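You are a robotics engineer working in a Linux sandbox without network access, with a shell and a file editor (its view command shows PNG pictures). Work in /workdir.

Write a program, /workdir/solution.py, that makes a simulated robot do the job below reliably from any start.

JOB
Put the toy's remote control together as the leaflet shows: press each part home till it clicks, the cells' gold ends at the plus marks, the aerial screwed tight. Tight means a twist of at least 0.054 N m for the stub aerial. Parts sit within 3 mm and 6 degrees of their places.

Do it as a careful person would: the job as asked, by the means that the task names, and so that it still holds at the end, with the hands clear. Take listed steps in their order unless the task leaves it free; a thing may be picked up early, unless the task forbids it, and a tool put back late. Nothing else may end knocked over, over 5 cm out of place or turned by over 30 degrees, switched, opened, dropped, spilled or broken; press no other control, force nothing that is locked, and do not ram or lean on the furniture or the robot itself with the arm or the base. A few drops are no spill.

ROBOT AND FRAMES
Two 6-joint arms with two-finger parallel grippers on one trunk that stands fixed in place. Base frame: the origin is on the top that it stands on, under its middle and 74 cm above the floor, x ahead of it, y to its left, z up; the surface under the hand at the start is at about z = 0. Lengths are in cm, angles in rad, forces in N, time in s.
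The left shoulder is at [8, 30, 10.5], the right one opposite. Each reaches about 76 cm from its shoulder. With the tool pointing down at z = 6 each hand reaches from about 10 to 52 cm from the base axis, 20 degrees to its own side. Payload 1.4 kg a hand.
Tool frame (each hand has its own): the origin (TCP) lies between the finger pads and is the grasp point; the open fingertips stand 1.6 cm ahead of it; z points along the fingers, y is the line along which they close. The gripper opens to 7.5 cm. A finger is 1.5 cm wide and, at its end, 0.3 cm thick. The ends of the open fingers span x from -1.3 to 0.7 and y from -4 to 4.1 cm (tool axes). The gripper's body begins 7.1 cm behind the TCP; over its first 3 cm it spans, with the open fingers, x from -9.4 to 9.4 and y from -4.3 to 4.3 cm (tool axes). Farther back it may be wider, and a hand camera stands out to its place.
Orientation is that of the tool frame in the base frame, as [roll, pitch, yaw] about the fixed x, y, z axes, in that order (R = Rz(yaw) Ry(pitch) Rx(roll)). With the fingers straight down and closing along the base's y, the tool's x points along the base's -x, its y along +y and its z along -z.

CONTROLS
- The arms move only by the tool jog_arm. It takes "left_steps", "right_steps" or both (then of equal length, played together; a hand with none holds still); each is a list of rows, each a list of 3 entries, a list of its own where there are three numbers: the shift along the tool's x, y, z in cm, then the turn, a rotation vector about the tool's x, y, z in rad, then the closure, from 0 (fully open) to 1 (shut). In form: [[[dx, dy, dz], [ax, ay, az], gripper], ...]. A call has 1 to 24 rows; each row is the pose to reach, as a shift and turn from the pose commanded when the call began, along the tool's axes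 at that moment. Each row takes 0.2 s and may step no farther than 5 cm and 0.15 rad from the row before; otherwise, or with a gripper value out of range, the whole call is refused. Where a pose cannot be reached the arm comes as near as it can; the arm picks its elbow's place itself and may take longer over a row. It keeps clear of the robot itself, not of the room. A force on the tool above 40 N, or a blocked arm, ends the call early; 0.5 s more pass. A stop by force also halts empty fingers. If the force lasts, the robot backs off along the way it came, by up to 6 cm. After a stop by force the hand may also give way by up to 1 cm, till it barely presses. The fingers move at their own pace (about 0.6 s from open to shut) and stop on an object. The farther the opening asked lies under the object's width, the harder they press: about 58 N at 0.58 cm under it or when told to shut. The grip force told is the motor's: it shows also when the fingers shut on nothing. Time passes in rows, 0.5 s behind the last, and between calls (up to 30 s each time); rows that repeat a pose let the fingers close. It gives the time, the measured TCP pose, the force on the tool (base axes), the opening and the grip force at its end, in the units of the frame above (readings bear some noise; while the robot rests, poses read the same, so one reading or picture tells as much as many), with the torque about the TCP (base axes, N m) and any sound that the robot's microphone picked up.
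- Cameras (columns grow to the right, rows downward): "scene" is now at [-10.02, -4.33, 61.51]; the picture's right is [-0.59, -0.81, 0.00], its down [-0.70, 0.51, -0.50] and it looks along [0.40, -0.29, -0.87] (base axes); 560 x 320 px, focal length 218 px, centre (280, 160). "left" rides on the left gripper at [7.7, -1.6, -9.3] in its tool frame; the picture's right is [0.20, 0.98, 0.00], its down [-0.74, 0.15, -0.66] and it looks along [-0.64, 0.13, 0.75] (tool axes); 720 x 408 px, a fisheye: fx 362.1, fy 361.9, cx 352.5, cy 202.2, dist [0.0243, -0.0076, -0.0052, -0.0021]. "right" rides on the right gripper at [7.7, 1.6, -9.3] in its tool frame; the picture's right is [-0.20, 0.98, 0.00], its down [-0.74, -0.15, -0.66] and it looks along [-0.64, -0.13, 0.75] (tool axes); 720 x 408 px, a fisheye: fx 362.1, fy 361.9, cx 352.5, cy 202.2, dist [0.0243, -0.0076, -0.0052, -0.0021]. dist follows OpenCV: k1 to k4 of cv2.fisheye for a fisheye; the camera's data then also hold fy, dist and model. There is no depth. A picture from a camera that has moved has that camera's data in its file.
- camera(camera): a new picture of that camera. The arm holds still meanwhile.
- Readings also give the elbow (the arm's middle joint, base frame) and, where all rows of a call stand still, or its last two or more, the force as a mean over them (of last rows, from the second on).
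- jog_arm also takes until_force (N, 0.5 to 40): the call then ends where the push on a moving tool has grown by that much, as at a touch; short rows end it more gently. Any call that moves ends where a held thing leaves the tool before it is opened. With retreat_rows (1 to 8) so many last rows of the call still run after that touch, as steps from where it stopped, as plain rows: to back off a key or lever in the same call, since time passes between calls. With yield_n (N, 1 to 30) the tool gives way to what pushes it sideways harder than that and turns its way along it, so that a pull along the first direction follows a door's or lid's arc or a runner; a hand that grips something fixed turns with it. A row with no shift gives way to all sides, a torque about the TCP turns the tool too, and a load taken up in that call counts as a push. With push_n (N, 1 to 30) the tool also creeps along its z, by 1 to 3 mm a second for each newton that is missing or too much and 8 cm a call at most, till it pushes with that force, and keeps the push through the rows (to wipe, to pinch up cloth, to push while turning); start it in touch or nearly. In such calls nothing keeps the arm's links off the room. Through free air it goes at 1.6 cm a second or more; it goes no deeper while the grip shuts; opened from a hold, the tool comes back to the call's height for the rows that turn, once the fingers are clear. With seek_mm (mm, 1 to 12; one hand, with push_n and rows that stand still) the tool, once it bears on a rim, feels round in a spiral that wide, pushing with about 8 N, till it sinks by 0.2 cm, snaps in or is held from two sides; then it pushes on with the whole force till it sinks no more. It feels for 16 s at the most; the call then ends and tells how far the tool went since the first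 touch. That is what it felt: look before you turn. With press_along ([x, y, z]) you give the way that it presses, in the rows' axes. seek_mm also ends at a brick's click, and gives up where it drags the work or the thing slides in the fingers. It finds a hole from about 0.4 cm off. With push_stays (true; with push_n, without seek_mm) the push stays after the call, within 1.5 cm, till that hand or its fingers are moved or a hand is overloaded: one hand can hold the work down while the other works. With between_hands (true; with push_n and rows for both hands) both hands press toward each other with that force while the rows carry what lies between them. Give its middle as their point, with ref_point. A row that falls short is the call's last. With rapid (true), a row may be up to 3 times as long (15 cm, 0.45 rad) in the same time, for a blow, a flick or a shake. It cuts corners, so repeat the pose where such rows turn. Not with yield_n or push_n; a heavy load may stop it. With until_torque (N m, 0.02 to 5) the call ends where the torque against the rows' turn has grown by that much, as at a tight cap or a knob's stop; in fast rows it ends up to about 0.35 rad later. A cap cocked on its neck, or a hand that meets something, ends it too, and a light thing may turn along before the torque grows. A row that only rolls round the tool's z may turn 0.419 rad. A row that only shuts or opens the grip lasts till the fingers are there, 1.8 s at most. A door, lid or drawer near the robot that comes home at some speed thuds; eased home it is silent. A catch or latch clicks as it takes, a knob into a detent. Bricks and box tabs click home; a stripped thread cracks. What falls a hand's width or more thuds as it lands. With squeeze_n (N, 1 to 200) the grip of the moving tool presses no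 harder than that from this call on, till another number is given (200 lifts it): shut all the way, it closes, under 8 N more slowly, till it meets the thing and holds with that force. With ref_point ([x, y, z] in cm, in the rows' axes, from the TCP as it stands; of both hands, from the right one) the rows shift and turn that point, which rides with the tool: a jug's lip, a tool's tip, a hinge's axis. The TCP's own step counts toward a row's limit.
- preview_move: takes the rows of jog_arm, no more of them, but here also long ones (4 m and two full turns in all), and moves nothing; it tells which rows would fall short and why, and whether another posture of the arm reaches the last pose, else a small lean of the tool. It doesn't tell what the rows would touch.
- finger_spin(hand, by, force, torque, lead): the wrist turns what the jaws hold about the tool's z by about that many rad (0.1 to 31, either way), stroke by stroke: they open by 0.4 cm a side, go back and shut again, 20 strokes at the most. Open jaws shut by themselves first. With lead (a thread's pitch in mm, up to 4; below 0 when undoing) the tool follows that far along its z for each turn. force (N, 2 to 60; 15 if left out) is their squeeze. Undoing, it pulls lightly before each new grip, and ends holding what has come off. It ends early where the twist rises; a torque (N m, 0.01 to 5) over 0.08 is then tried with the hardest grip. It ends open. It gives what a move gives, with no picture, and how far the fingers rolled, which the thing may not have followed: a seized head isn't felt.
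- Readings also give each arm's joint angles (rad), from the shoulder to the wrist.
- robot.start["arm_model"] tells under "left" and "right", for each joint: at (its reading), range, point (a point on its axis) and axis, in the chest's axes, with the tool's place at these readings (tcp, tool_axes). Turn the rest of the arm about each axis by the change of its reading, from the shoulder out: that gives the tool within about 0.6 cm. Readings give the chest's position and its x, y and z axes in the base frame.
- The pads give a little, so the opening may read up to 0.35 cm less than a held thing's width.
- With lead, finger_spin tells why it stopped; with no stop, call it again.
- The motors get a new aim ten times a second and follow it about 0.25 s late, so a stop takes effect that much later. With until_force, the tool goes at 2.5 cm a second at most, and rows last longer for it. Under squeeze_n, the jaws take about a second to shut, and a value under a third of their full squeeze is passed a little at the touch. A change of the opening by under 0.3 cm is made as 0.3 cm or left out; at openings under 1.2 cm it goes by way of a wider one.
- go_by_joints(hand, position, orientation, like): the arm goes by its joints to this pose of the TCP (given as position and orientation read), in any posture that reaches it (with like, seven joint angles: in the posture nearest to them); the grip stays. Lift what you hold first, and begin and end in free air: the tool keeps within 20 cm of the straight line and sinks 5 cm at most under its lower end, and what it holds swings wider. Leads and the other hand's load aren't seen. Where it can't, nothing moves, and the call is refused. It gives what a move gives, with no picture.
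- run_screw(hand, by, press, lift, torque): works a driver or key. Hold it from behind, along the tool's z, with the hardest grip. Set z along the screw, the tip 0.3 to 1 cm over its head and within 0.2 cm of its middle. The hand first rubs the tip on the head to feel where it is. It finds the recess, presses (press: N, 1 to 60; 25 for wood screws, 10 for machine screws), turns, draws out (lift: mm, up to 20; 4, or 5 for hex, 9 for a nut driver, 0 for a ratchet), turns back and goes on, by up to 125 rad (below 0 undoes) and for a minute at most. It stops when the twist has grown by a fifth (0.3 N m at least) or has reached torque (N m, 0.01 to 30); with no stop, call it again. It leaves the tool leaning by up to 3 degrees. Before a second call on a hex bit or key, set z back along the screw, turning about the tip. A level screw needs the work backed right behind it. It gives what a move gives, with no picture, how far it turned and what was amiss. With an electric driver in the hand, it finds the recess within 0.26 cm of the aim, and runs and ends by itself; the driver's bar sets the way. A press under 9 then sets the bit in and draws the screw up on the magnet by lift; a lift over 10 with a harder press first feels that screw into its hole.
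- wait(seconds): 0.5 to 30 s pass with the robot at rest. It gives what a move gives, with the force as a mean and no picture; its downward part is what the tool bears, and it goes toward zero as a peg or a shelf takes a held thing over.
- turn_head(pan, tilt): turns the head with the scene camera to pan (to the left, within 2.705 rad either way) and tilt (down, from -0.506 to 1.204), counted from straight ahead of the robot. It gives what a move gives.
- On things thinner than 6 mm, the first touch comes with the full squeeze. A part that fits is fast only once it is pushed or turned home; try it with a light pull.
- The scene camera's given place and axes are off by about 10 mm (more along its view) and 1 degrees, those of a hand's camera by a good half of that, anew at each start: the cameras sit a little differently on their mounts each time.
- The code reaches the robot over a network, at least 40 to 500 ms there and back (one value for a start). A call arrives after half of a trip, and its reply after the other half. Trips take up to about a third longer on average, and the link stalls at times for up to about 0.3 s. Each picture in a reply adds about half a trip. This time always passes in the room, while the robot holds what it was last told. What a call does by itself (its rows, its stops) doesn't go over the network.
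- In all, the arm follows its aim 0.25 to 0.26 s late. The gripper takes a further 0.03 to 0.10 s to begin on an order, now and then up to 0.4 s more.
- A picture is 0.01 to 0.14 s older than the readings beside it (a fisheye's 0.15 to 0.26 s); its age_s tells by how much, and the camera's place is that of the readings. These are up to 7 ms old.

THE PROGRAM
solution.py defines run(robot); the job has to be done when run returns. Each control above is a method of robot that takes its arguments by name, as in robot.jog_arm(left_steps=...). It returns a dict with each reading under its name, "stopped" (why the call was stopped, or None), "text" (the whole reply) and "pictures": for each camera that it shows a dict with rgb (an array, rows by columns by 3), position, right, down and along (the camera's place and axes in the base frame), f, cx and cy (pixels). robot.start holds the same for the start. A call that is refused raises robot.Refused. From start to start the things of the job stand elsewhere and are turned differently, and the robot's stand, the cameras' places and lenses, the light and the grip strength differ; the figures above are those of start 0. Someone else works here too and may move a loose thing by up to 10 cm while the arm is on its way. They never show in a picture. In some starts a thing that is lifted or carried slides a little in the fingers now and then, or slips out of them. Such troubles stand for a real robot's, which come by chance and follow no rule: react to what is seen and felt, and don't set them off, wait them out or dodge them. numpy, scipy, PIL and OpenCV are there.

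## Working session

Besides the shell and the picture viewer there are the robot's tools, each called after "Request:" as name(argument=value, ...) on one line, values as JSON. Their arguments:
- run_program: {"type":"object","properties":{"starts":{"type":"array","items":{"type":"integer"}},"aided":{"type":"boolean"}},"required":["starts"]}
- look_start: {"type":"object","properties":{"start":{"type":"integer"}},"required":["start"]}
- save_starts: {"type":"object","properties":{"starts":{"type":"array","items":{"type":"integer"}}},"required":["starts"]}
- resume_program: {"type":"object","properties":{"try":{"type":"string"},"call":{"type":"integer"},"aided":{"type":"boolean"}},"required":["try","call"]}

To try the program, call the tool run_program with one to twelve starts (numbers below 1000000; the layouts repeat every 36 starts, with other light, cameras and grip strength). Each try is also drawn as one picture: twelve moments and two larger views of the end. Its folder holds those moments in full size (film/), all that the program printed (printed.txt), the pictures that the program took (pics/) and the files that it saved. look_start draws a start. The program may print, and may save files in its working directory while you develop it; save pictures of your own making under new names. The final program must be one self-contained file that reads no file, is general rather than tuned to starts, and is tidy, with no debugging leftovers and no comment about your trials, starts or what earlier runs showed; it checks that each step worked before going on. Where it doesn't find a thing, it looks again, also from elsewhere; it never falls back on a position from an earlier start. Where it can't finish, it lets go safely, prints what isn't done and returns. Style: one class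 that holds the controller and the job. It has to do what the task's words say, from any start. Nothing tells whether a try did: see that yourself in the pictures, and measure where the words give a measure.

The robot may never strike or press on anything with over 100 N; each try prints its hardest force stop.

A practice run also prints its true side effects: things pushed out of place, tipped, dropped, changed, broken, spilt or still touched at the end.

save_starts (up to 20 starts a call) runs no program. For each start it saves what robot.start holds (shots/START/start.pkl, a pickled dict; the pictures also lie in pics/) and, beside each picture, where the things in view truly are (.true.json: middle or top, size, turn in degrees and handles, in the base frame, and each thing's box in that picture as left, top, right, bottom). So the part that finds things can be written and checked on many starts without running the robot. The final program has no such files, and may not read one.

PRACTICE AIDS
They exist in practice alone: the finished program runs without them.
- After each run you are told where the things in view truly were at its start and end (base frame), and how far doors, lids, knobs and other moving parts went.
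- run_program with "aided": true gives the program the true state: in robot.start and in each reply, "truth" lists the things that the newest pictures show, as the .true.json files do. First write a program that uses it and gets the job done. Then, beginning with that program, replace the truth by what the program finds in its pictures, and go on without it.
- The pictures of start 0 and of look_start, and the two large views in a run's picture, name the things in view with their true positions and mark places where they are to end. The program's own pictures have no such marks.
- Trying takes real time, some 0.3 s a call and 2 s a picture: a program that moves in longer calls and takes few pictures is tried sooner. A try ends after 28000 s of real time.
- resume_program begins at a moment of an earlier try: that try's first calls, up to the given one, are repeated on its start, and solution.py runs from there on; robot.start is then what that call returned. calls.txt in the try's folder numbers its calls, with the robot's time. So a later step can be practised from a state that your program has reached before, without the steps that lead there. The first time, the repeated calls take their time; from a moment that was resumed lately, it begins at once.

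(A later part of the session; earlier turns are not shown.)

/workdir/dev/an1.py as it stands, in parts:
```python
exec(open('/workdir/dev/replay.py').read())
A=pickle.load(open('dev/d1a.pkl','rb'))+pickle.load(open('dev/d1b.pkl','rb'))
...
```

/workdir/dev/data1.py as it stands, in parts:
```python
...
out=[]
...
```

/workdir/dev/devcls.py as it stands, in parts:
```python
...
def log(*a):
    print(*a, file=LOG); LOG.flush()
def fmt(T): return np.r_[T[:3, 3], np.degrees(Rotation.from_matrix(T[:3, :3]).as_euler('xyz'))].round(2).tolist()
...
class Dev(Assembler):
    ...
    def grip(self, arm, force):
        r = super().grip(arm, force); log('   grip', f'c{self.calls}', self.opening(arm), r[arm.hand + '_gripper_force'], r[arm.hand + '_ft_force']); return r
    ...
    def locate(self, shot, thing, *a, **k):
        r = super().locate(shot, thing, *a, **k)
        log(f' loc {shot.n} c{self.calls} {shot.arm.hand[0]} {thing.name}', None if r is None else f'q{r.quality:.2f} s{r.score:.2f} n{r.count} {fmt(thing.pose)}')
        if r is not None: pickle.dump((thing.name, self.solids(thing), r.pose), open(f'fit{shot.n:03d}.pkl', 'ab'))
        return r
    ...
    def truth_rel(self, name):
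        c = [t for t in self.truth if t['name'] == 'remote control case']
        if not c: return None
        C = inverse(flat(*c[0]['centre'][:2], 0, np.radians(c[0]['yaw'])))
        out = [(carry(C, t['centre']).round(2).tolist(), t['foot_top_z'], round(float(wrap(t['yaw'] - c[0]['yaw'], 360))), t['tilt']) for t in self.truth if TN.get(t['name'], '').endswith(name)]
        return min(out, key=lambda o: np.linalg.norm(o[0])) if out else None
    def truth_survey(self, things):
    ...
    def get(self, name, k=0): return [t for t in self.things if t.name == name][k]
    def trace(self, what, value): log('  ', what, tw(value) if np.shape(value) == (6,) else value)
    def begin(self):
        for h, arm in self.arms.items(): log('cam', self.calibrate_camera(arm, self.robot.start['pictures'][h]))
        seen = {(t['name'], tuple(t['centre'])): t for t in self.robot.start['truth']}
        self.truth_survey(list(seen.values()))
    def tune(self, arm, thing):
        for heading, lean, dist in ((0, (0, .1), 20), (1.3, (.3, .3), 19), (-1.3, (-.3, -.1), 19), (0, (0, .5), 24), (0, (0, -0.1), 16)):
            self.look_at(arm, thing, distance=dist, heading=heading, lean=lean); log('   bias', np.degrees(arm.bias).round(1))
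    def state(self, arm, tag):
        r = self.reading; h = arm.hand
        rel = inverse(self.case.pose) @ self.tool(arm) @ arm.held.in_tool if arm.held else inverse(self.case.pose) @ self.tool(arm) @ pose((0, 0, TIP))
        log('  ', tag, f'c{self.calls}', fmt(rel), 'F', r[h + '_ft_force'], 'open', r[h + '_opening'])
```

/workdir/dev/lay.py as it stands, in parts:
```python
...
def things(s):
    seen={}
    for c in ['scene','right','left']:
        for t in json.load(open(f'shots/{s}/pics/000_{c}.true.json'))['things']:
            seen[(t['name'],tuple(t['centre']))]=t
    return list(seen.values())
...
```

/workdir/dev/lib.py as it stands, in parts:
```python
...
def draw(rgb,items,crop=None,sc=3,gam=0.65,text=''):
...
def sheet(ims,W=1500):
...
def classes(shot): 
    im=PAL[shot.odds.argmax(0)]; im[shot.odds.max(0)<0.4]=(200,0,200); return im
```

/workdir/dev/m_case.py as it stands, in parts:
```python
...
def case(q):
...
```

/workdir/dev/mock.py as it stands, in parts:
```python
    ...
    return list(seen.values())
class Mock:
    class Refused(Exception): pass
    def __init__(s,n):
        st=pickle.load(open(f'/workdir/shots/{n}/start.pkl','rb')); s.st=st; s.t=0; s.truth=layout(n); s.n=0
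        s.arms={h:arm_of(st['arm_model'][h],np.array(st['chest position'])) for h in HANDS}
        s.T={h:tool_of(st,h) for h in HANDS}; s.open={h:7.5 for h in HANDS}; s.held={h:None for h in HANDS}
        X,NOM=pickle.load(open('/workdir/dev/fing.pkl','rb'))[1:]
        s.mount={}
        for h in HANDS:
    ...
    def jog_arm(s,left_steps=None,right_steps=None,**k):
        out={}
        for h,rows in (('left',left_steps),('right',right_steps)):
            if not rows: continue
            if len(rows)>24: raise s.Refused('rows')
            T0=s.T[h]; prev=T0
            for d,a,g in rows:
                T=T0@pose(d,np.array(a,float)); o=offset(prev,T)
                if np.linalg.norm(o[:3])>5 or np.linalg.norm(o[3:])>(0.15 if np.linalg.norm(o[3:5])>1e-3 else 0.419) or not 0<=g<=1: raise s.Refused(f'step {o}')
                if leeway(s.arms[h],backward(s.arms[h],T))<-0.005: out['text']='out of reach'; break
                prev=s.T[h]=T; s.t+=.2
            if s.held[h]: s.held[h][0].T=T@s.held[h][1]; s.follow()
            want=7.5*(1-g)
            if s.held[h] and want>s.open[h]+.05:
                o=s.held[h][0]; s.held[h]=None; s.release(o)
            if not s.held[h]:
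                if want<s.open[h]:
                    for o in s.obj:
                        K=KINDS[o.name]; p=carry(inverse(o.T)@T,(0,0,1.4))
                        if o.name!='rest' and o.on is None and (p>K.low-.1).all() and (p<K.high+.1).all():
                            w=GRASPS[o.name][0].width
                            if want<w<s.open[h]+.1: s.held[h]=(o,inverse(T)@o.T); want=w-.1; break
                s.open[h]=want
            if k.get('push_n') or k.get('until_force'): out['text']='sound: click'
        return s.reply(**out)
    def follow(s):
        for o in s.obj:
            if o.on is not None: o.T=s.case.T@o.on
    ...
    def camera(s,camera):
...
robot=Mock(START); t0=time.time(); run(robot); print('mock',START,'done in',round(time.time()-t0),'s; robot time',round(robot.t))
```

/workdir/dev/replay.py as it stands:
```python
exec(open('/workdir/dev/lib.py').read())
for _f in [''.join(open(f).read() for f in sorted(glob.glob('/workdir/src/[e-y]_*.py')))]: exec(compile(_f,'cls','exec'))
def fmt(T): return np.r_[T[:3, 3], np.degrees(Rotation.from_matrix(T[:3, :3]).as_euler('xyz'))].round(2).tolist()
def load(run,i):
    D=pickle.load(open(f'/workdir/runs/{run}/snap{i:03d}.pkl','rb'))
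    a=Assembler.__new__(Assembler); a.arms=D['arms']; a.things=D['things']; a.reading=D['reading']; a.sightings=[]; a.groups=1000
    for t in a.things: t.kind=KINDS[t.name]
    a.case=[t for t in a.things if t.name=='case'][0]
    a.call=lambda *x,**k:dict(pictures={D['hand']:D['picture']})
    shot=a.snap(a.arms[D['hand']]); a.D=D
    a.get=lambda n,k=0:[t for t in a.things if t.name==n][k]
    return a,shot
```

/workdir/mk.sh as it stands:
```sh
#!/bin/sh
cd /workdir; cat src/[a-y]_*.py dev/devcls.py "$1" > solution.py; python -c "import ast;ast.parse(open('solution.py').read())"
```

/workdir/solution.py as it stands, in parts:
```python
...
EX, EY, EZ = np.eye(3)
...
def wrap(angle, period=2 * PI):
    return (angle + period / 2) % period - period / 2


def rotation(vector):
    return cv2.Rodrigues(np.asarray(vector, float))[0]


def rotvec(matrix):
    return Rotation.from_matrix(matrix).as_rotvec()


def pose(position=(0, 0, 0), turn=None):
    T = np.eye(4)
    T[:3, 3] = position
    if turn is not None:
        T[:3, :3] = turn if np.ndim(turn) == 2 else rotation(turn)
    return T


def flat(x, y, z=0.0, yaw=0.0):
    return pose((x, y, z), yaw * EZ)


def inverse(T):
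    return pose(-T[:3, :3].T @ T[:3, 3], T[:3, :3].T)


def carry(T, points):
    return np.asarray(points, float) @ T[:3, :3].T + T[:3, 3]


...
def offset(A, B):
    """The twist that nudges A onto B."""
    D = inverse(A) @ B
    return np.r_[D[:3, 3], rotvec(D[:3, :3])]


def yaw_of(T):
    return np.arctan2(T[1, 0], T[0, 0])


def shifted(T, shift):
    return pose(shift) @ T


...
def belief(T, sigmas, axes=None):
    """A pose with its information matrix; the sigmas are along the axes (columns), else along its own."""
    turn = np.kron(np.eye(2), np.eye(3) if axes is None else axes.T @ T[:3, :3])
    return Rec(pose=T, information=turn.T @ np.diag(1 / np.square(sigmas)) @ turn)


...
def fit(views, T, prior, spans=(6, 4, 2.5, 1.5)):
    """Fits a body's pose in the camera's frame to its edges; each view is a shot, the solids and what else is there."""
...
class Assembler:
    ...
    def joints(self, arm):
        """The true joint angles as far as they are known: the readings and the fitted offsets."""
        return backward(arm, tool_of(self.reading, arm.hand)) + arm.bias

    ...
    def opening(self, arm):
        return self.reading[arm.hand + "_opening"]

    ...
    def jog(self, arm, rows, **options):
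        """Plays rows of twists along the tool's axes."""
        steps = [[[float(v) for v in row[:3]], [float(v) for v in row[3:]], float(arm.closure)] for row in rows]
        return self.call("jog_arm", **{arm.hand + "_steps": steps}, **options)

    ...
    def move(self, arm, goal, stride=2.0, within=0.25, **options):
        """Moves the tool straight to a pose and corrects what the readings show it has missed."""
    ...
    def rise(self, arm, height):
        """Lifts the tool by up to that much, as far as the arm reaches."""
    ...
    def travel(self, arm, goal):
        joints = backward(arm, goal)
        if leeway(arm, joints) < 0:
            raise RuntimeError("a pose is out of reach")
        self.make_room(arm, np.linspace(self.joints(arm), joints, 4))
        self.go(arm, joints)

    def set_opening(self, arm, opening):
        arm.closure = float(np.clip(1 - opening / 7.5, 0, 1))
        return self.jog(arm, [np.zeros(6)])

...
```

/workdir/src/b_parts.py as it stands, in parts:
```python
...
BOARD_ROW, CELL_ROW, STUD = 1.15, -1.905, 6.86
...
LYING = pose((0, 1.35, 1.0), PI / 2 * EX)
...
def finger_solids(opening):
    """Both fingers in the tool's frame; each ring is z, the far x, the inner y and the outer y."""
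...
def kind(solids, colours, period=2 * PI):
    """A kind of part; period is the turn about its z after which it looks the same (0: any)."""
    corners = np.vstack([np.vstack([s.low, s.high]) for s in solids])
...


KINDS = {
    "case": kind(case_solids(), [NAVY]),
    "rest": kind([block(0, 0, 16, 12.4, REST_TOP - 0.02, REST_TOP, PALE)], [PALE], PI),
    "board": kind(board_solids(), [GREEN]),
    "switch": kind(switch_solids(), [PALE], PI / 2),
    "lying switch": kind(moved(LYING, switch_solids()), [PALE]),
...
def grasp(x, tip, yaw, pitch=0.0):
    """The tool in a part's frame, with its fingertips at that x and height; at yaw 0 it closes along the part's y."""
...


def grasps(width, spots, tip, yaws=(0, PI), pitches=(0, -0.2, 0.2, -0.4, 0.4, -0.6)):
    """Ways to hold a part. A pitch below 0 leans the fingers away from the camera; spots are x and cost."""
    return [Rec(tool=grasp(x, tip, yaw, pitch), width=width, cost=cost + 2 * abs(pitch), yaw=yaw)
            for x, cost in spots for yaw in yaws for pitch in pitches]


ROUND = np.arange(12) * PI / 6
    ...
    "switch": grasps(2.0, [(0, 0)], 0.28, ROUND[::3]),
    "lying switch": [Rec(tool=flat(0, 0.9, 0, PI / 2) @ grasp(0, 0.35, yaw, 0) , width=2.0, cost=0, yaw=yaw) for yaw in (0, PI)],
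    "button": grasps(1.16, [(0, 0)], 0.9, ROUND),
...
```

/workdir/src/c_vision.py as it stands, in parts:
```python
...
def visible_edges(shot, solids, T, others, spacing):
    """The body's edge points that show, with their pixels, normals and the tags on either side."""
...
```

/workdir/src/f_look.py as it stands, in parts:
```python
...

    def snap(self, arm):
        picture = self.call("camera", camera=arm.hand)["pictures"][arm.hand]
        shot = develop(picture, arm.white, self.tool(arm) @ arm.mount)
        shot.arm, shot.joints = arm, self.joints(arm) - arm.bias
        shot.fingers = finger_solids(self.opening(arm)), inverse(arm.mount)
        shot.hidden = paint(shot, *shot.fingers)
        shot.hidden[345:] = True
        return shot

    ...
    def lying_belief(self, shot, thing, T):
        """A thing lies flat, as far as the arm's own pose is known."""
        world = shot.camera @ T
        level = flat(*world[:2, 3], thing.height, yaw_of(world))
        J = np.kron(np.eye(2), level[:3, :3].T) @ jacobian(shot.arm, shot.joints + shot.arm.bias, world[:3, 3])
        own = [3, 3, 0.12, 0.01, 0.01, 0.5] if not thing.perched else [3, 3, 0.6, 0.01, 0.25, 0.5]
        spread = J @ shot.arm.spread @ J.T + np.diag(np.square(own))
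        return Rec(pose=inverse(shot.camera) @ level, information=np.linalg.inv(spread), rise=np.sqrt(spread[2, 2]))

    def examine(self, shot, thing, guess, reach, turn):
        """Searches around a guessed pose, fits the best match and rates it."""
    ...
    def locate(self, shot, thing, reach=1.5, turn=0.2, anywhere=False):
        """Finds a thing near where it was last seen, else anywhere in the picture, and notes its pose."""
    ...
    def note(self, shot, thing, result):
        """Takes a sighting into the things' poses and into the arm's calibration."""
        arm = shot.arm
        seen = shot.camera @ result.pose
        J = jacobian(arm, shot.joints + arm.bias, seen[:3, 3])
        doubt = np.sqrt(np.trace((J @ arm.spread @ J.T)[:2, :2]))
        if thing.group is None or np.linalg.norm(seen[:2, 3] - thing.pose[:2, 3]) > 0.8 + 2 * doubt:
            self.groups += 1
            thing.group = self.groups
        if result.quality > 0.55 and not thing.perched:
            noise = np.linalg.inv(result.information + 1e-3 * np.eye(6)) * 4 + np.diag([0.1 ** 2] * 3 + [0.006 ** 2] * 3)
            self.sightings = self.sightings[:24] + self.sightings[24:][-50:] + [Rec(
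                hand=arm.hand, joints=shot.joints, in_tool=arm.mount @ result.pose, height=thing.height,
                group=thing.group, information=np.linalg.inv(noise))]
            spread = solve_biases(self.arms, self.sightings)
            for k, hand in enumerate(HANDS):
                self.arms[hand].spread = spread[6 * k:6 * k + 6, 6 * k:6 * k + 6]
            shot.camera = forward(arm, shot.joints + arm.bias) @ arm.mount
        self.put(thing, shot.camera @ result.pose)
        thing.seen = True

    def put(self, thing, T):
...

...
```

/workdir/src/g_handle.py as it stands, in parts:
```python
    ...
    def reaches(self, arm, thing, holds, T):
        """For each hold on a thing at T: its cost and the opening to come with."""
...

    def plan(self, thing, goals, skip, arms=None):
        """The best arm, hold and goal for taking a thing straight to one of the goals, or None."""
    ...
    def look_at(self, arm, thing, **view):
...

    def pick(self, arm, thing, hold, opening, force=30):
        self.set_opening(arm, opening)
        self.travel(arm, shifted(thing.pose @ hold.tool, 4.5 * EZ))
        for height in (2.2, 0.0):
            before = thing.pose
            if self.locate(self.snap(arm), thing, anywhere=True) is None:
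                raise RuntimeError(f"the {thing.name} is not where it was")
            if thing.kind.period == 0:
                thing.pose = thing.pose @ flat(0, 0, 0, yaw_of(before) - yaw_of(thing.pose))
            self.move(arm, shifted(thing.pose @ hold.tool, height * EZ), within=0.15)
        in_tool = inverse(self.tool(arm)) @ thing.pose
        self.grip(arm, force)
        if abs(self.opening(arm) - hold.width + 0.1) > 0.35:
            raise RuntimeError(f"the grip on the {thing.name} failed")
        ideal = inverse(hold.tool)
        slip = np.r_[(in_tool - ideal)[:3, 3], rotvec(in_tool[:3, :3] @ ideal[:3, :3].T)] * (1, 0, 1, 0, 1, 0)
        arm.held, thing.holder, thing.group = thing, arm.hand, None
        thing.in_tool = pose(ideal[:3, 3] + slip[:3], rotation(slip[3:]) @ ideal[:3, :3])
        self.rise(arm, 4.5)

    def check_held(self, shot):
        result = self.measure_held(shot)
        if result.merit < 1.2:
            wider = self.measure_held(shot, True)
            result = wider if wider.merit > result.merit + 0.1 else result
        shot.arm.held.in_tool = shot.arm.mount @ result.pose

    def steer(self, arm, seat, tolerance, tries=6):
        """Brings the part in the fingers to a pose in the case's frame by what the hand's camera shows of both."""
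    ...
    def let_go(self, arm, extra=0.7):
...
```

View /workdir/pics/leaf1.png

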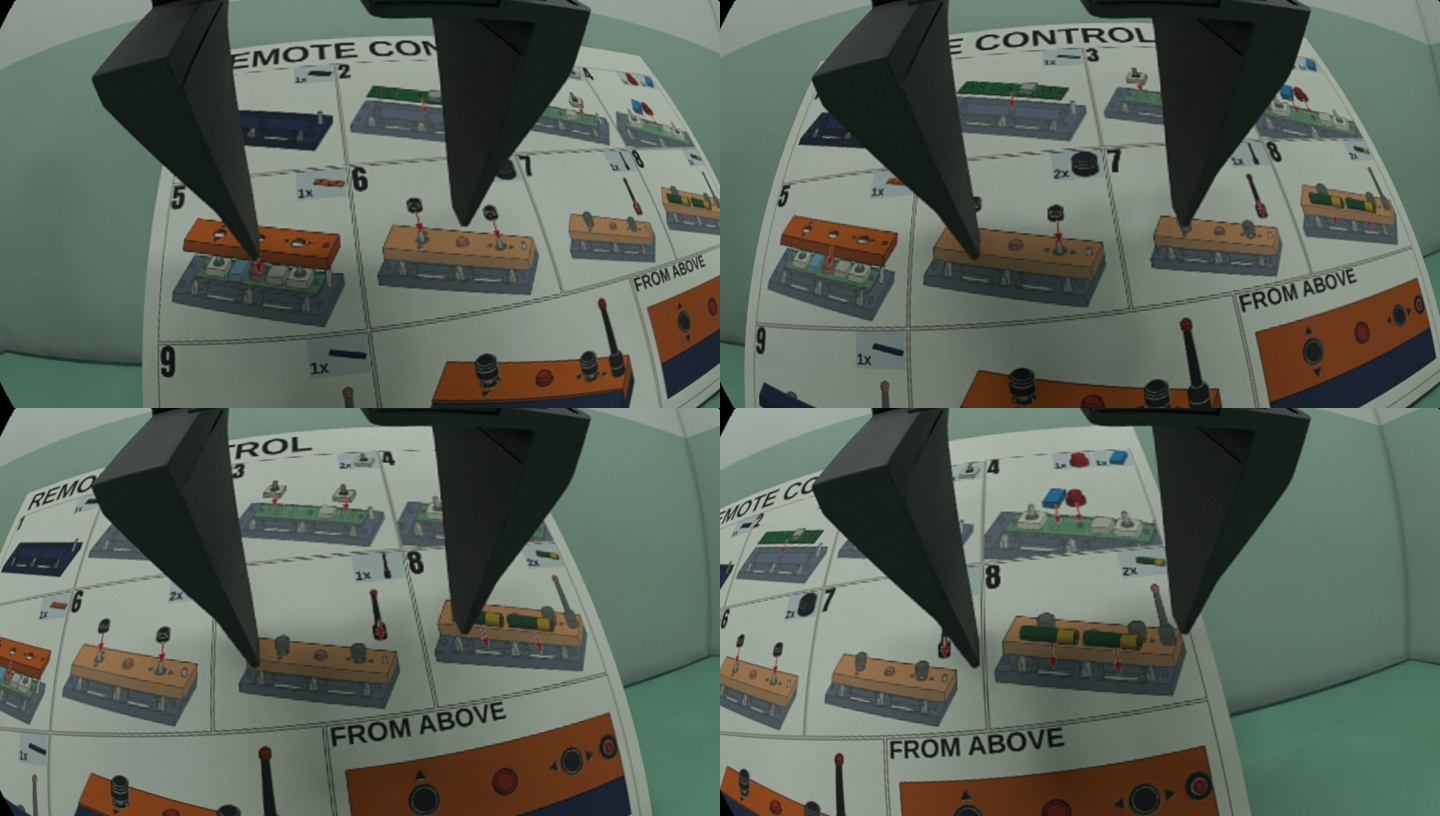

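View /workdir/pics/ref_lever-switch.png

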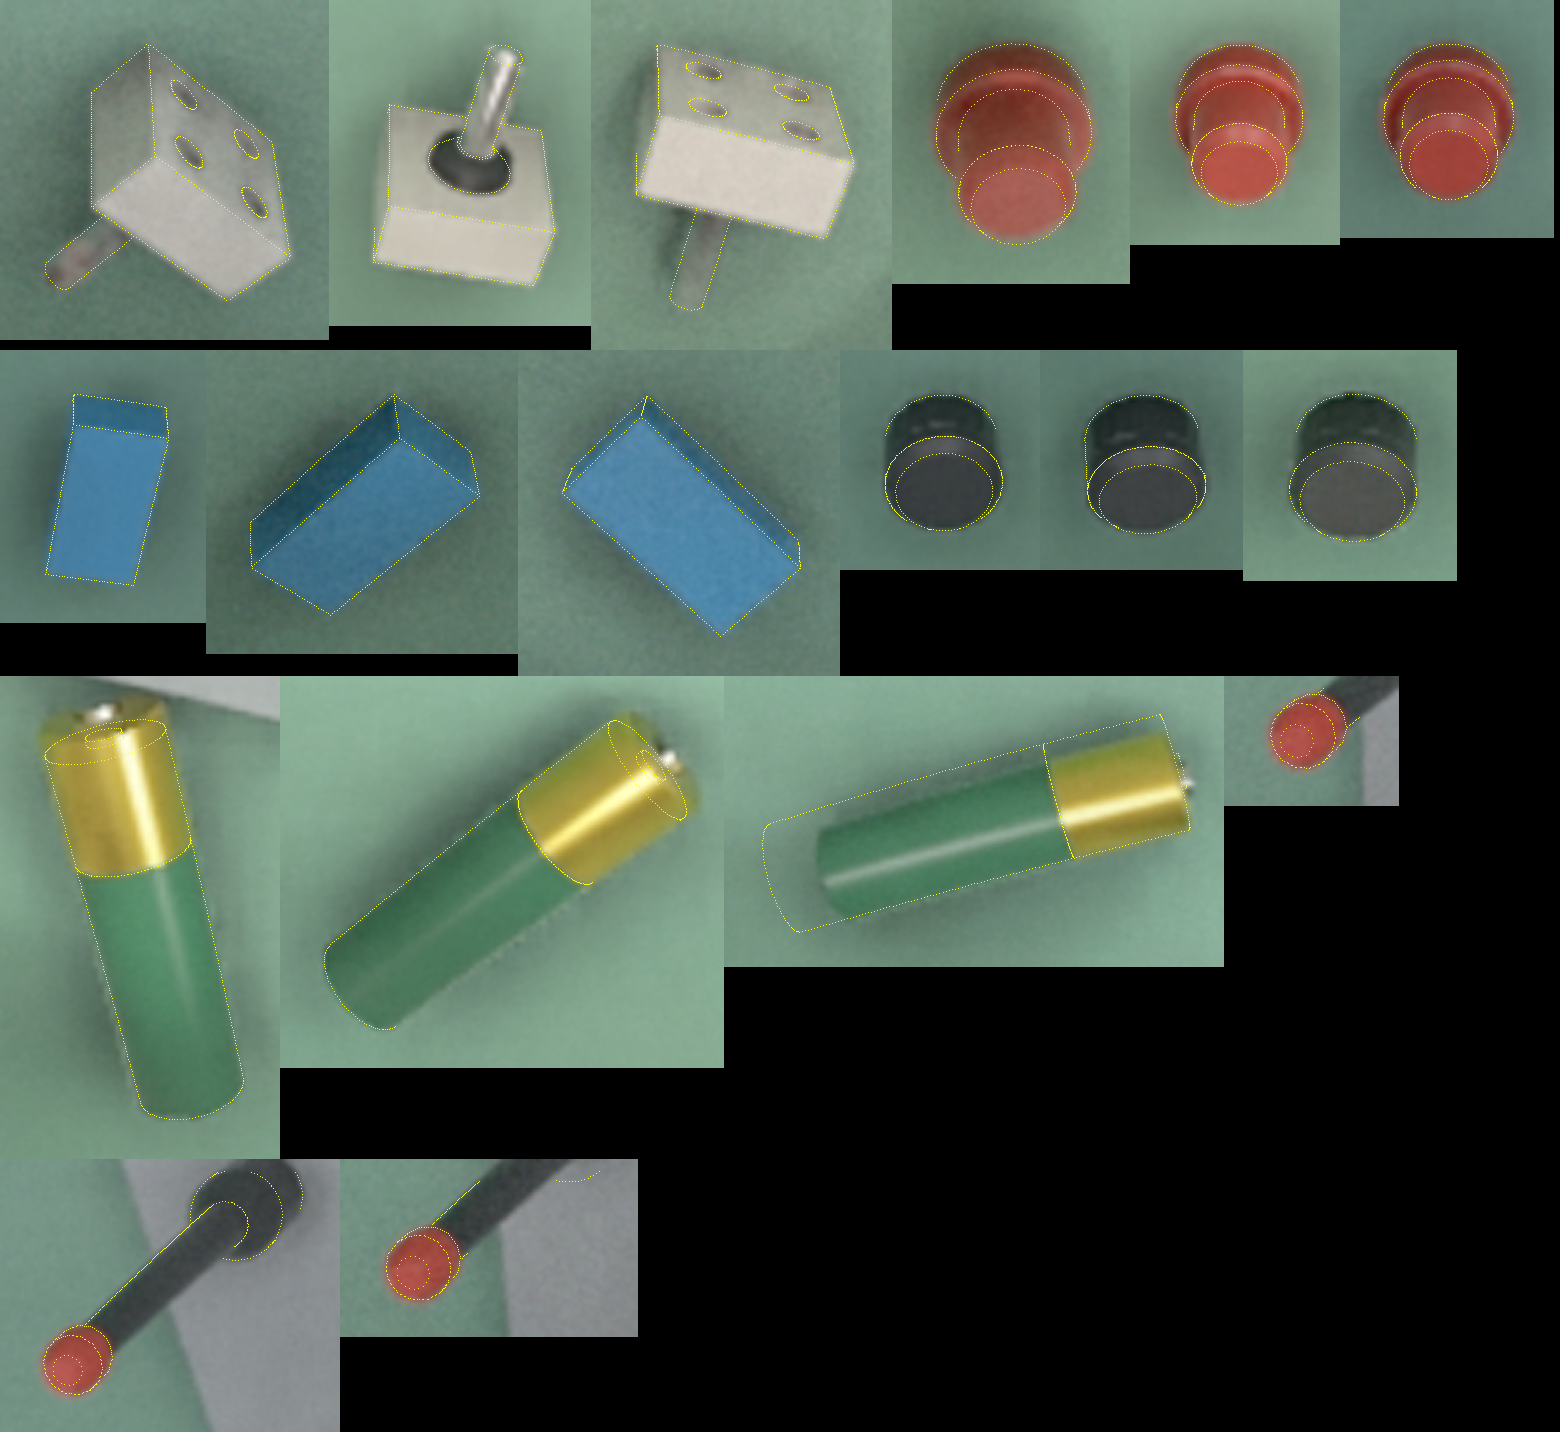

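```bash
cd /workdir && export OMP_NUM_THREADS=1 && python - <<'E'
s=open('src/b_parts.py').read()
s=s.replace('''[Rec(tool=flat(0, 0.9, 0, PI / 2) @ grasp(0, 0.35, yaw, 0) , width=2.0, cost=0, yaw=yaw) for yaw in (0, PI)],''',
'''[Rec(tool=flat(0, 0.85, 0, -PI / 2) @ grasp(0, 0.45, yaw, lean * np.cos(yaw)), width=2.0, cost=0.6 - lean)
                     for yaw in (0, PI) for lean in (0.6, 0.5, 0.4)],''')
s=s.replace("cost=cost + 2 * abs(pitch), yaw=yaw)","cost=cost + 2 * abs(pitch))")
s+='''SMALL = ("switch", "button", "module", "knob")
'''
open('src/b_parts.py','w').write(s)
s=open('src/f_look.py').read()
s=s.replace("        shot.arm, shot.joints = arm, self.joints(arm) - arm.bias\n","        shot.arm, shot.joints, shot.floor = arm, self.joints(arm) - arm.bias, floor\n")
s=s.replace("def snap(self, arm):\n",'def snap(self, arm, floor=None):\n        """A new picture; floor is the height at which the fingers have just felt the table."""\n')
s=s.replace("level = flat(*world[:2, 3], thing.height, yaw_of(world))","level = flat(*world[:2, 3], thing.height + (shot.floor or 0.0), yaw_of(world))")
s=s.replace("        spread = J @ shot.arm.spread @ J.T + np.diag(np.square(own))\n","""        if shot.floor is not None:
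            J[2], own[2] = 0, 0.02
        spread = J @ shot.arm.spread @ J.T + np.diag(np.square(own))
""")
s=s.replace("if result.quality > 0.55 and not thing.perched:","if result.quality > 0.55 and not thing.perched and shot.floor is None:")
s=s.replace("own = [3, 3, 0.12,","own = [3, 3, 0.15,")
open('src/f_look.py','w').write(s)
s=open('src/g_handle.py').read()
a=s.index("    def pick(");b=s.index("    def check_held")
s=s[:a]+'''    def press(self, arm, force, rows=6, **options):
        """Creeps straight down till the tool bears with that force; tells whether something clicked."""
        down = -self.tool(arm)[2, :3]
        reply = self.jog(arm, [np.zeros(6)] * rows, push_n=force, press_along=down.tolist(), **options)
        return "snap" in reply["text"] or "click" in reply["text"]

    def lowest_tip(self, arm):
        corners = np.vstack([solid.low for solid in finger_solids(self.opening(arm))])
        return carry(self.tool(arm), corners)[:, 2].min()

    def sight(self, arm, thing, floor=None):
        """Finds a thing anew from where the hand is, keeping the turn that the plan counts on."""
        before = thing.pose
        if self.locate(self.snap(arm, floor), thing, anywhere=True) is None:
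            raise RuntimeError(f"the {thing.name} is not where it was")
        turn = yaw_of(thing.pose) - yaw_of(before)
        period = thing.kind.period
        self.put(thing, thing.pose @ flat(0, 0, 0, (wrap(turn, period) if period else 0) - turn))

    def pick(self, thing, plan, force=30):
        arm, hold = plan.arm, plan.hold
        self.set_opening(arm, plan.opening)
        self.travel(arm, shifted(thing.pose @ hold.tool, 4.5 * EZ))
        for height in (2.2, 0.2 if thing.name in SMALL else 0.0):
            self.sight(arm, thing)
            self.move(arm, shifted(thing.pose @ hold.tool, height * EZ), within=0.15)
        if thing.name in SMALL:
            self.press(arm, 2.5)
            self.sight(arm, thing, self.lowest_tip(arm))
            self.move(arm, thing.pose @ hold.tool, within=0.15)
        self.grip(arm, force)
        in_tool = inverse(self.tool(arm)) @ thing.pose
        self.trace("hold", offset(inverse(hold.tool), in_tool))
        if abs(self.opening(arm) - hold.width + 0.1) > 0.35:
            raise RuntimeError(f"the grip on the {thing.name} failed")
        ideal = inverse(hold.tool)
        slip = np.r_[(in_tool - ideal)[:3, 3], rotvec(in_tool[:3, :3] @ ideal[:3, :3].T)] * (1, 0, 1, 0, 1, 0)
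        arm.held, thing.holder, thing.group = thing, arm.hand, None
        thing.in_tool = pose(ideal[:3, 3] + slip[:3], rotation(slip[3:]) @ ideal[:3, :3])
        self.rise(arm, 4.5)

    def set_down(self, arm, goal):
        """Sets the part in the fingers on the table."""
        tool = goal @ inverse(arm.held.in_tool)
        self.travel(arm, shifted(tool, 4.5 * EZ))
        self.move(arm, shifted(tool, 0.7 * EZ))
        self.press(arm, 2.5)
        self.let_go(arm, 1.2)
        self.rise(arm, 4.5)

'''+s[b:]
open('src/g_handle.py','w').write(s)

s=open('dev/devcls.py').read()
s=s.replace("def snap(self, arm):\n        shot = super().snap(arm);","def snap(self, arm, floor=None):\n        shot = super().snap(arm, floor);")
s=s.replace("        if r is not None: pickle.dump((thing.name","""        if r is not None and shot.floor is not None:
            loose = fit([(shot, thing.kind.solids, [])], r.pose, belief(r.pose, [3, 3, 3, .01, .01, .5]), (2.5, 1.5, 1.5))
            log(f'   floor {shot.floor:.2f} size-based z {(shot.camera @ loose.pose)[2, 3] - shot.floor:.2f} dist {np.linalg.norm(r.pose[:3, 3]):.1f}')
        if r is not None: pickle.dump((thing.name""")
s+='''    def checkpoint(self):
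        import copy
        ts = [Rec(**{k: v for k, v in vars(t).items() if k != 'kind'}) for t in self.things]
        arms = {h: Rec(**dict(vars(a), held=None if a.held is None else [t is a.held for t in self.things].index(True))) for h, a in self.arms.items()}
        st = {k: v for k, v in vars(self).items() if k not in ('robot', 'things', 'case', 'arms', 'picture', 'truth', 'reading')}
        st.update(things=ts, arms=arms, reading={k: v for k, v in self.reading.items() if k not in ('pictures', 'arm_model')})
        pickle.dump(st, open(f'state{self.calls}.pkl', 'wb')); log('CHECKPOINT', self.calls)
    def press(self, arm, force, *a, **k):
        r = super().press(arm, force, *a, **k); self.state(arm, f'press {force} {k}'); return r
STATE = None
def make(robot):
    if 'arm_model' in robot.start:
        d = Dev(robot); return d, True
    import base64, zlib
    d = Dev.__new__(Dev); vars(d).update(pickle.loads(zlib.decompress(base64.b64decode(STATE)))); d.robot = robot
    for t in d.things: t.kind = KINDS[t.name]
    for a in d.arms.values(): a.held = None if a.held is None else d.things[a.held]
    d.case = d.get('case'); return d, False
'''
open('dev/devcls.py','w').write(s)
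open('mk.sh','w').write('''#!/bin/sh
cd /workdir; cat src/[a-y]_*.py dev/devcls.py "$1" > solution.py
[ -n "$2" ] && python -c "import base64,zlib;print('\\nSTATE =',base64.b64encode(zlib.compress(open('$2','rb').read())))" >> solution.py
python -c "import ast;ast.parse(open('solution.py').read())"
''')
s=open('dev/replay.py').read(); open('dev/replay.py','w').write(s)
E
cat > dev/x2.py <<'E'
SEATS = [('board', 0, flat(0, BOARD_ROW, 1.17), 0.6), ('switch', 0, flat(4.1, BOARD_ROW, 1.33), 0.8), ('switch', 1, flat(-4.1, BOARD_ROW, 1.33), 0.8),
         ('button', 0, flat(0, BOARD_ROW, 1.33), 0.7), ('module', 0, flat(-1.9, BOARD_ROW, 1.33), 0.8), ('face cover', 0, flat(0, 1.18, 1.15), 0.7),
         ('knob', 0, flat(4.1, BOARD_ROW, 3.1), 1.1), ('knob', 1, flat(-4.1, BOARD_ROW, 3.1), 1.1)]
def variants(th, seat):
    p = th.kind.period or PI / 6
    return [seat @ flat(0, 0, 0, a) for a in np.arange(0, 2 * PI - .01, p)]
def nearest(d, th): return min(d.arms.values(), key=lambda a: np.linalg.norm(a.points[0, :2] - th.pose[:2, 3]))
def stand(d, th):
    th.seen = False; d.look_at(nearest(d, th), th)
    goals = [(flat(*th.pose[:2, 3], 0, yaw), e) for yaw in ROUND for e in (0.37, 0.55)]
    poses = [up @ pose((0, -1, 0), e * EX) @ pose((0, 1, 0)) @ inverse(LYING) for up, e in goals]
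    p = d.plan(th, poses, [])
    log('stand plan', p and (p.arm.hand, p.cost, goals[p.goal][1]))
    d.pick(th, p); d.set_down(p.arm, poses[p.goal])
    th.name, th.kind, th.pose = 'switch', KINDS['switch'], goals[p.goal][0]
def insert(d, name, k, seat, gap):
    log('=====', name)
    if name == 'switch':
        th = d.get('lying switch'); stand(d, th)
    else: th = d.get(name, k)
    d.look_at(nearest(d, th), th)
    seats = variants(th, seat); skip = [d.case] + [t for t in d.things if t.seated is not None]
    p = d.plan(th, [d.case.pose @ s for s in seats], skip)
    if p is None: log('no plan'); return
    arm = p.arm; seat = seats[p.goal]; log('plan', arm.hand, fmt(p.hold.tool), p.cost, p.opening)
    d.pick(th, p)
    d.travel(arm, shifted(d.case.pose @ seat @ inverse(th.in_tool), 4.5 * EZ))
    d.steer(arm, shifted(seat, (3.2 if name == 'face cover' else 2) * EZ), 0.15 if name == 'face cover' else 0.3, 2)
    if name == 'face cover': d.steer(arm, shifted(seat, 2.3 * EZ), 0.06)
    else: d.steer(arm, shifted(seat, gap * EZ), 0.06)
    log('truth', d.truth_rel(name)); d.state(arm, 'before'); d.checkpoint()
    for f in (3, 8, 12, 16, 22, 28):
        if d.press(arm, f, 12 if f == 3 else 6): break
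    else:
        d.snap(arm); log('truth', d.truth_rel(name))
        d.move(arm, shifted(d.tool(arm), 0.3 * EZ)); d.press(arm, 22, seek_mm=4)
    d.snap(arm); log('truth', d.truth_rel(name))
    d.let_go(arm); d.rise(arm, 4.5)
    th.seated = seat; d.put(d.case, d.case.pose); shot = d.snap(arm); d.locate(shot, d.case); log('truth', d.truth_rel(name)); d.checkpoint()
def run(robot):
    d, fresh = make(robot)
    try:
        d.begin()
        for arm in d.arms.values(): d.tune(arm, d.case)
        for step in SEATS: insert(d, *step)
    except Exception: log(traceback.format_exc())
E
sed -i 's/        out = \[(carry(C, t\[.centre.\]).round(2).tolist(), t\[.foot_top_z.\], round(float(wrap(t\[.yaw.\] - c\[0\]\[.yaw.\], 360))), t\[.tilt.\]) for t in self.truth if TN.get(t\[.name.\], ..).endswith(name)\]/&/; s/return min(out, key=lambda o: np.linalg.norm(o\[0\])) if out else None/return [o for o in out if np.linalg.norm(o[0][:2]) < 8]/' dev/devcls.py
./mk.sh dev/x2.py; (python dev/mock.py 21 & python dev/mock.py 25; wait); grep -E "====|plan|Error|line|grip" /tmp/mock/21/log.txt /tmp/mock/25/log.txt | cut -c1-200
```

```text
mock 25 done in 20 s; robot time 125
mock 21 done in 21 s; robot time 130
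/tmp/mock/21/log.txt:===== board
/tmp/mock/21/log.txt:plan left [1.85, 0.0, 2.02, 180.0, 0.0, -0.0] 0.0 3.39
/tmp/mock/21/log.txt:   grip c33 1.69 0 [0, 0, 0]
/tmp/mock/21/log.txt:===== switch
/tmp/mock/21/log.txt:stand plan ('right', np.float64(0.4827341916195506), 0.55)
/tmp/mock/21/log.txt:   grip c57 1.9 0 [0, 0, 0]
/tmp/mock/21/log.txt:plan right [0.0, 0.05, 1.88, -180.0, 0.0, -90.0] 0.0 3.6
/tmp/mock/21/log.txt:   grip c76 1.9 0 [0, 0, 0]
/tmp/mock/21/log.txt:===== switch
/tmp/mock/21/log.txt:stand plan ('left', np.float64(0.2058951208103531), 0.55)
/tmp/mock/21/log.txt:   grip c100 1.9 0 [0, 0, 0]
/tmp/mock/21/log.txt:plan right [0.05, 0.0, 1.88, 180.0, 0.0, 180.0] 0.0 3.6
/tmp/mock/21/log.txt:   grip c120 1.9 0 [0, 0, 0]
/tmp/mock/21/log.txt:===== button
/tmp/mock/21/log.txt:plan right [0.05, 0.0, 2.5, 180.0, 0.0, 180.0] 0.0 2.76
/tmp/mock/21/log.txt:  File "/workdir/solution.py", line 1368, in run
/tmp/mock/21/log.txt:  File "/workdir/solution.py", line 1349, in insert
/tmp/mock/21/log.txt:  File "/workdir/solution.py", line 1187, in pick
/tmp/mock/21/log.txt:  File "/workdir/solution.py", line 1173, in sight
/tmp/mock/21/log.txt:    raise RuntimeError(f"the {thing.name} is not where it was")
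/tmp/mock/21/log.txt:RuntimeError: the button is not where it was
/tmp/mock/25/log.txt:===== board
/tmp/mock/25/log.txt:plan left [1.95, 0.0, 2.02, 180.0, 0.0, 180.0] 0.6606348271318784 3.39
/tmp/mock/25/log.txt:   grip c32 1.69 0 [0, 0, 0]
/tmp/mock/25/log.txt:===== switch
/tmp/mock/25/log.txt:stand plan ('right', np.float64(0.19999999999999996), 0.55)
/tmp/mock/25/log.txt:   grip c55 1.9 0 [0, 0, 0]
/tmp/mock/25/log.txt:plan right [0.0, 0.27, 1.95, 180.0, 11.46, 90.0] 0.5864307431118004 3.6
/tmp/mock/25/log.txt:   grip c74 1.9 0 [0, 0, 0]
/tmp/mock/25/log.txt:===== switch
/tmp/mock/25/log.txt:stand plan ('left', np.float64(0.3383371623370581), 0.55)
/tmp/mock/25/log.txt:   grip c100 1.9 0 [0, 0, 0]
/tmp/mock/25/log.txt:plan left [0.0, 0.37, 1.93, -180.0, -11.46, -90.0] 1.0787105852173566 3.6
/tmp/mock/25/log.txt:   grip c121 1.9 0 [0, 0, 0]
/tmp/mock/25/log.txt:===== button
/tmp/mock/25/log.txt:plan right [0.05, 0.0, 2.5, 180.0, 0.0, 180.0] 0.29917880703219724 2.76
/tmp/mock/25/log.txt:  File "/workdir/solution.py", line 1368, in run
/tmp/mock/25/log.txt:  File "/workdir/solution.py", line 1349, in insert
/tmp/mock/25/log.txt:  File "/workdir/solution.py", line 1187, in pick
/tmp/mock/25/log.txt:  File "/workdir/solution.py", line 1173, in sight
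/tmp/mock/25/log.txt:    raise RuntimeError(f"the {thing.name} is not where it was")
/tmp/mock/25/log.txt:RuntimeError: the button is not where it was
```

```bash
cd /workdir && export OMP_NUM_THREADS=1 && python - <<'E'
s=open('dev/mock.py').read()
s=s.replace("            if k.get('push_n') or k.get('until_force'): out['text']='sound: click'\n","""            if k.get('push_n'):
                low=lambda S,T:carry(T,np.vstack([np.vstack([x.low,x.high]) for x in S]))[:,2].min()
                gap=low(finger_solids(s.open[h]),T); rel=carry(inverse(s.case.T)@T,(0,0,1.6)); over=abs(rel[0])<7.5 and abs(rel[1])<3.1
                if s.held[h]:
                    o=s.held[h][0]; gap=min(gap,low(KINDS[o.name].solids,o.T))
                    if over and o is not s.case: gap=o.T[2,3]-SEATZ.get(o.name,0); out['text']='heard: snap'*(k['push_n']>10)
                elif over: gap=min(gap-2.1,2); out['text']='heard: snap'*(k['push_n']>10)
                T=s.T[h]=shifted(T,-gap*EZ)
                if s.held[h]: s.held[h][0].T=T@s.held[h][1]; s.follow()
""")
s=s.replace("class Mock:","SEATZ={'board':1.17,'switch':1.33,'button':1.33,'module':1.33,'face cover':1.15,'knob':3.1,'aerial':3.0,'cell':1.36,'battery cover':1.15}\nclass Mock:")
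open('dev/mock.py','w').write(s)
E
(python dev/mock.py 21 & python dev/mock.py 25; wait); grep -E "====|Error|line|no plan" /tmp/mock/21/log.txt /tmp/mock/25/log.txt | cut -c1-200
```

```text
mock 25 done in 39 s; robot time 231
mock 21 done in 42 s; robot time 222
/tmp/mock/21/log.txt:===== board
/tmp/mock/21/log.txt:===== switch
/tmp/mock/21/log.txt:===== switch
/tmp/mock/21/log.txt:===== button
/tmp/mock/21/log.txt:===== module
/tmp/mock/21/log.txt:===== face cover
/tmp/mock/21/log.txt:===== knob
/tmp/mock/21/log.txt:===== knob
/tmp/mock/25/log.txt:===== board
/tmp/mock/25/log.txt:===== switch
/tmp/mock/25/log.txt:===== switch
/tmp/mock/25/log.txt:===== button
/tmp/mock/25/log.txt:===== module
/tmp/mock/25/log.txt:===== face cover
/tmp/mock/25/log.txt:===== knob
/tmp/mock/25/log.txt:===== knob
```

Request:
run_program(starts=[21,25], aided=true)

```text
start 21: the program ran to its end; ended at 67 s after 33 calls; force stops 0; side effects: rc board is still touched; picture: runs/015_start21/film.png
truly, at the start (base frame, cm): remote control case middle [19.9, -3.0, 1.7], turned 104.0 degrees; horn button middle [24.1, -41.9, 0.9], turned 22.0 degrees; battery cell middle [23.8, 32.0, 0.7], turned 5.0 degrees; battery cell middle [16.3, 16.6, 0.7], turned -86.0 degrees; circuit board middle [32.7, 20.0, 2.0], turned -90.0 degrees; lever switch middle [18.0, -19.3, 1.0], turned -115.0 degrees; lever switch middle [29.6, -9.3, 1.0], turned -160.0 degrees; radio module middle [25.8, -16.1, 0.5], turned 62.0 degrees; face cover middle [40.4, -31.8, 0.7], turned -4.0 degrees; lever knob middle [22.4, -22.7, 0.6], turned -48.0 degrees; lever knob middle [24.3, -31.2, 0.6], turned 77.0 degrees; stub aerial middle [26.5, 13.2, 4.2], turned -90.0 degrees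; battery cover middle [41.7, 2.2, 0.6], turned 75.0 degrees; parts rest middle [29.5, 19.0, 0.8], turned -90.0 degrees; remote control leaflet middle [60.8, -5.5, 13.3], turned -87.0 degrees; core pin holder middle [31.0, 71.5, 1.0], turned -90.0 degrees
truly, at the end (base frame, cm): remote control case middle [19.9, -3.0, 1.7], turned 104.0 degrees; horn button middle [24.1, -41.9, 0.9], turned 22.0 degrees; battery cell middle [23.8, 32.0, 0.7], turned 5.0 degrees; battery cell middle [16.3, 16.6, 0.7], turned -86.0 degrees; circuit board middle [32.7, 20.0, 2.1], turned -90.0 degrees; lever switch middle [18.0, -19.3, 1.0], turned -115.0 degrees; lever switch middle [29.6, -9.3, 1.0], turned -160.0 degrees; radio module middle [25.8, -16.1, 0.5], turned 62.0 degrees; face cover middle [40.4, -31.8, 0.7], turned -4.0 degrees; lever knob middle [22.4, -22.7, 0.6], turned -48.0 degrees; lever knob middle [24.3, -31.2, 0.6], turned 77.0 degrees; stub aerial middle [26.5, 13.2, 4.2], turned -90.0 degrees; battery cover middle [41.7, 2.2, 0.6], turned 75.0 degrees; parts rest middle [29.5, 19.0, 0.8], turned -90.0 degrees; remote control leaflet middle [60.8, -5.5, 13.3], turned -87.0 degrees

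start 25: the program ran to its end; ended at 70 s after 44 calls; force stops 0; side effects: rc board is still touched; picture: runs/015_start25/film.png
truly, at the start (base frame, cm): remote control case middle [32.3, 6.2, 1.7], turned -4.0 degrees; horn button middle [37.1, -27.5, 0.9], turned -15.0 degrees; battery cell middle [16.2, 31.4, 0.7], turned -97.0 degrees; battery cell middle [23.2, 28.0, 0.7], turned -129.0 degrees; circuit board middle [39.9, 28.1, 2.0], turned -86.0 degrees; lever switch middle [26.0, -36.6, 1.0], turned 26.0 degrees; lever switch middle [45.4, -3.3, 1.0], turned -114.0 degrees; radio module middle [16.6, -20.1, 0.5], turned 58.0 degrees; face cover middle [17.8, -0.4, 0.7], turned -85.0 degrees; lever knob middle [28.5, -1.9, 0.6], turned -68.0 degrees; lever knob middle [37.9, -17.6, 0.6], turned 11.0 degrees; stub aerial middle [34.2, 21.0, 4.2], turned -86.0 degrees; battery cover middle [39.4, -9.2, 0.6], turned -175.0 degrees; parts rest middle [36.8, 26.9, 0.8], turned -86.0 degrees; remote control leaflet middle [60.9, -6.9, 13.3], turned -89.0 degrees
truly, at the end (base frame, cm): remote control case middle [32.3, 6.2, 1.7], turned -4.0 degrees; horn button middle [37.1, -27.5, 0.9], turned -15.0 degrees; battery cell middle [16.2, 31.4, 0.7], turned -97.0 degrees; battery cell middle [23.2, 28.0, 0.7], turned -129.0 degrees; circuit board middle [32.7, 7.3, 2.3], turned -4.0 degrees; lever switch middle [26.0, -36.6, 1.0], turned 26.0 degrees; lever switch middle [45.4, -3.3, 1.0], turned -114.0 degrees; radio module middle [16.6, -20.1, 0.5], turned 58.0 degrees; face cover middle [17.8, -0.4, 0.7], turned -85.0 degrees; lever knob middle [28.5, -1.9, 0.6], turned -68.0 degrees; lever knob middle [37.9, -17.6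, 0.6], turned 11.0 degrees; stub aerial middle [34.2, 21.0, 4.2], turned -86.0 degrees; battery cover middle [39.4, -9.2, 0.6], turned -175.0 degrees; parts rest middle [36.8, 26.9, 0.8], turned -86.0 degrees; remote control leaflet middle [60.9, -6.9, 13.3], turned -89.0 degrees
```

```bash
cd /workdir && for s in 21 25; do sed -n '/=====/,$p' runs/015_start$s/log.txt | cut -c1-250 | grep -v "^    \|File"; echo; done; tail -4 runs/015_start21/calls.txt
```

```text
===== board
 loc 10 c25 l board q0.88 s0.78 n492 [32.81, 20.45, 1.1, -0.41, 0.38, -90.4]
plan left [1.85, 0.0, 2.02, 180.0, 0.0, -0.0] 0.0 3.39
 loc 11 c28 l board q0.87 s0.77 n489 [32.84, 20.36, 1.14, -0.3, 0.22, -90.24]
 loc 12 c30 l board q0.81 s0.75 n514 [32.94, 20.35, 1.23, -0.39, 0.08, -90.23]
   grip c33 2.78 27.6 [0.3, 1.0, -0.1]
   hold [-0.02, 0.04, 0.16] [0.3, -0.2, -0.3]
Traceback (most recent call last):
RuntimeError: the grip on the board failed


===== board
 loc 10 c24 l board q0.82 s0.79 n485 [39.3, 28.64, 1.31, 0.22, 0.48, -86.53]
plan left [1.32, 0.0, 2.09, 180.0, 22.92, 180.0] 0.9287341908819555 3.39
 loc 11 c27 l board q0.92 s0.78 n456 [39.45, 28.65, 1.29, 0.12, -0.03, -86.33]
 loc 12 c30 l board q0.88 s0.79 n537 [39.4, 28.73, 1.36, 0.02, 0.12, -86.21]
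   grip c33 1.71 27.3 [-0.2, 0.0, 0.6]
   hold [-0.01, 0.04, -0.05] [0.0, 0.4, 0.0]
 held 13 board () q0.78 s0.72 n374 d [-0.03, 0.0, -0.04] [0.2, 0.2, -0.2] open 1.71
 loc 13 c37 l case q0.80 s0.57 n713 [32.08, 6.49, 0.04, 0.08, 0.12, -4.0]
   miss [0.12, 0.01, 2.91] [-0.8, 0.1, 0.1]
 held 14 board () q0.65 s0.68 n312 d [-0.06, -0.01, 0.01] [-0.3, 0.6, 0.1] open 1.71
 loc 14 c39 l case q0.91 s0.56 n897 [32.1, 6.46, 0.05, 0.15, -0.04, -3.92]
   miss [-0.07, 0.0, 0.04] [0.1, 0.9, -0.2]
 held 15 board () q0.80 s0.72 n388 d [0.1, -0.0, -0.07] [0.4, -0.4, -0.1] open 1.71
 loc 15 c40 l case q0.91 s0.58 n898 [32.1, 6.46, 0.05, 0.08, -0.01, -3.95]
   miss [-0.19, -0.01, 1.47] [-0.2, 0.5, -0.3]
 held 16 board () q0.78 s0.74 n375 d [0.01, 0.01, -0.03] [-0.2, -0.0, 0.0] open 1.71
 loc 16 c42 l case q0.91 s0.69 n1178 [32.13, 6.5, 0.04, 0.01, -0.08, -3.92]
   miss [0.06, -0.04, 0.08] [0.3, 0.0, 0.2]
 held 17 board () q0.81 s0.74 n392 d [-0.0, 0.0, 0.0] [-0.3, 0.2, 0.2] open 1.71
 loc 17 c44 l case None
Traceback (most recent call last):
RuntimeError: the case is not where it was


30 63.1 s camera
31 64.6 s jog_arm
32 65.7 s jog_arm
33 66.7 s jog_arm
```

```bash
cd /workdir && export OMP_NUM_THREADS=1 && cat > /tmp/t.py <<'E'
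exec(open('/workdir/dev/replay.py').read())
a,shot=load('015_start25',17)
th=a.case; print(fmt(th.pose)); a.check_held(shot)
r=a.examine(shot,th,th.pose,1.5,0.2); print(r.quality,r.score,r.count,fmt(shot.camera@r.pose))
ims=[draw(a.D['picture']['rgb'],[visible_edges(shot,th.kind.solids,r.pose,[],0.05).pixels],[200,0,500,260],2),cv2.resize(classes(shot)[:260,200:500],None,fx=2,fy=2,interpolation=0)]
cv2.imwrite('pics/m.png',sheet(ims,1200))
E
python /tmp/t.py
cat > dev/x3.py <<'E'
def run(robot):
    d, fresh = make(robot)
    try:
        d.begin()
        for arm in d.arms.values():
            d.look_at(arm, d.case); d.look_at(arm, d.case, heading=1.0, lean=(.2, .3))
            for name in ('case', 'face cover', 'battery cover'):
                th = d.get(name)
                if np.linalg.norm(th.pose[:2, 3] - arm.points[0, :2]) > 44: continue
                d.look_at(arm, th)
                holds = [Rec(tool=grasp(x, 0.6, yaw), width=2 * th.kind.high[1], cost=0) for x in (0, -2, 2) for yaw in (0, PI)]
                c, o = d.reaches(arm, th, holds, th.pose)
                if not np.isfinite(c.min()): continue
                hold = holds[c.argmin()]; d.set_opening(arm, o[c.argmin()])
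                d.travel(arm, shifted(th.pose @ hold.tool, 4.5 * EZ))
                for height in (2.2, 0.0):
                    d.sight(arm, th); d.move(arm, shifted(th.pose @ hold.tool, height * EZ))
                for f in (2.5, 2.5, 6):
                    d.press(arm, f); d.sight(arm, th)
                    corners = np.vstack([s.low for s in finger_solids(d.opening(arm))])
                    log('TIP', arm.hand, name, f, carry(inverse(th.pose) @ d.tool(arm), corners)[:, 2].min().round(2), 'fk', d.lowest_tip(arm).round(2), d.reading[arm.hand + '_ft_force'])
                d.rise(arm, 5); d.set_opening(arm, 7.5)
    except Exception: log(traceback.format_exc())
E
./mk.sh dev/x3.py;  python dev/mock.py 21; grep -E "TIP|Error|line" /tmp/mock/21/log.txt | head -5
```

```text
[32.13, 6.5, 0.04, 0.01, -0.08, -3.92]
0.10211267605633803 0.40012943671510676 289 [32.84, 6.27, 0.0, -1.61, 0.95, -8.18]
mock 21 done in 8 s; robot time 39
TIP left case 2.5 2.12 fk 2.11 [0, 0, 0]
TIP left case 2.5 2.11 fk 2.11 [0, 0, 0]
TIP left case 6 2.12 fk 2.11 [0, 0, 0]
TIP right case 2.5 2.11 fk 2.11 [0, 0, 0]
TIP right case 2.5 2.11 fk 2.11 [0, 0, 0]
```

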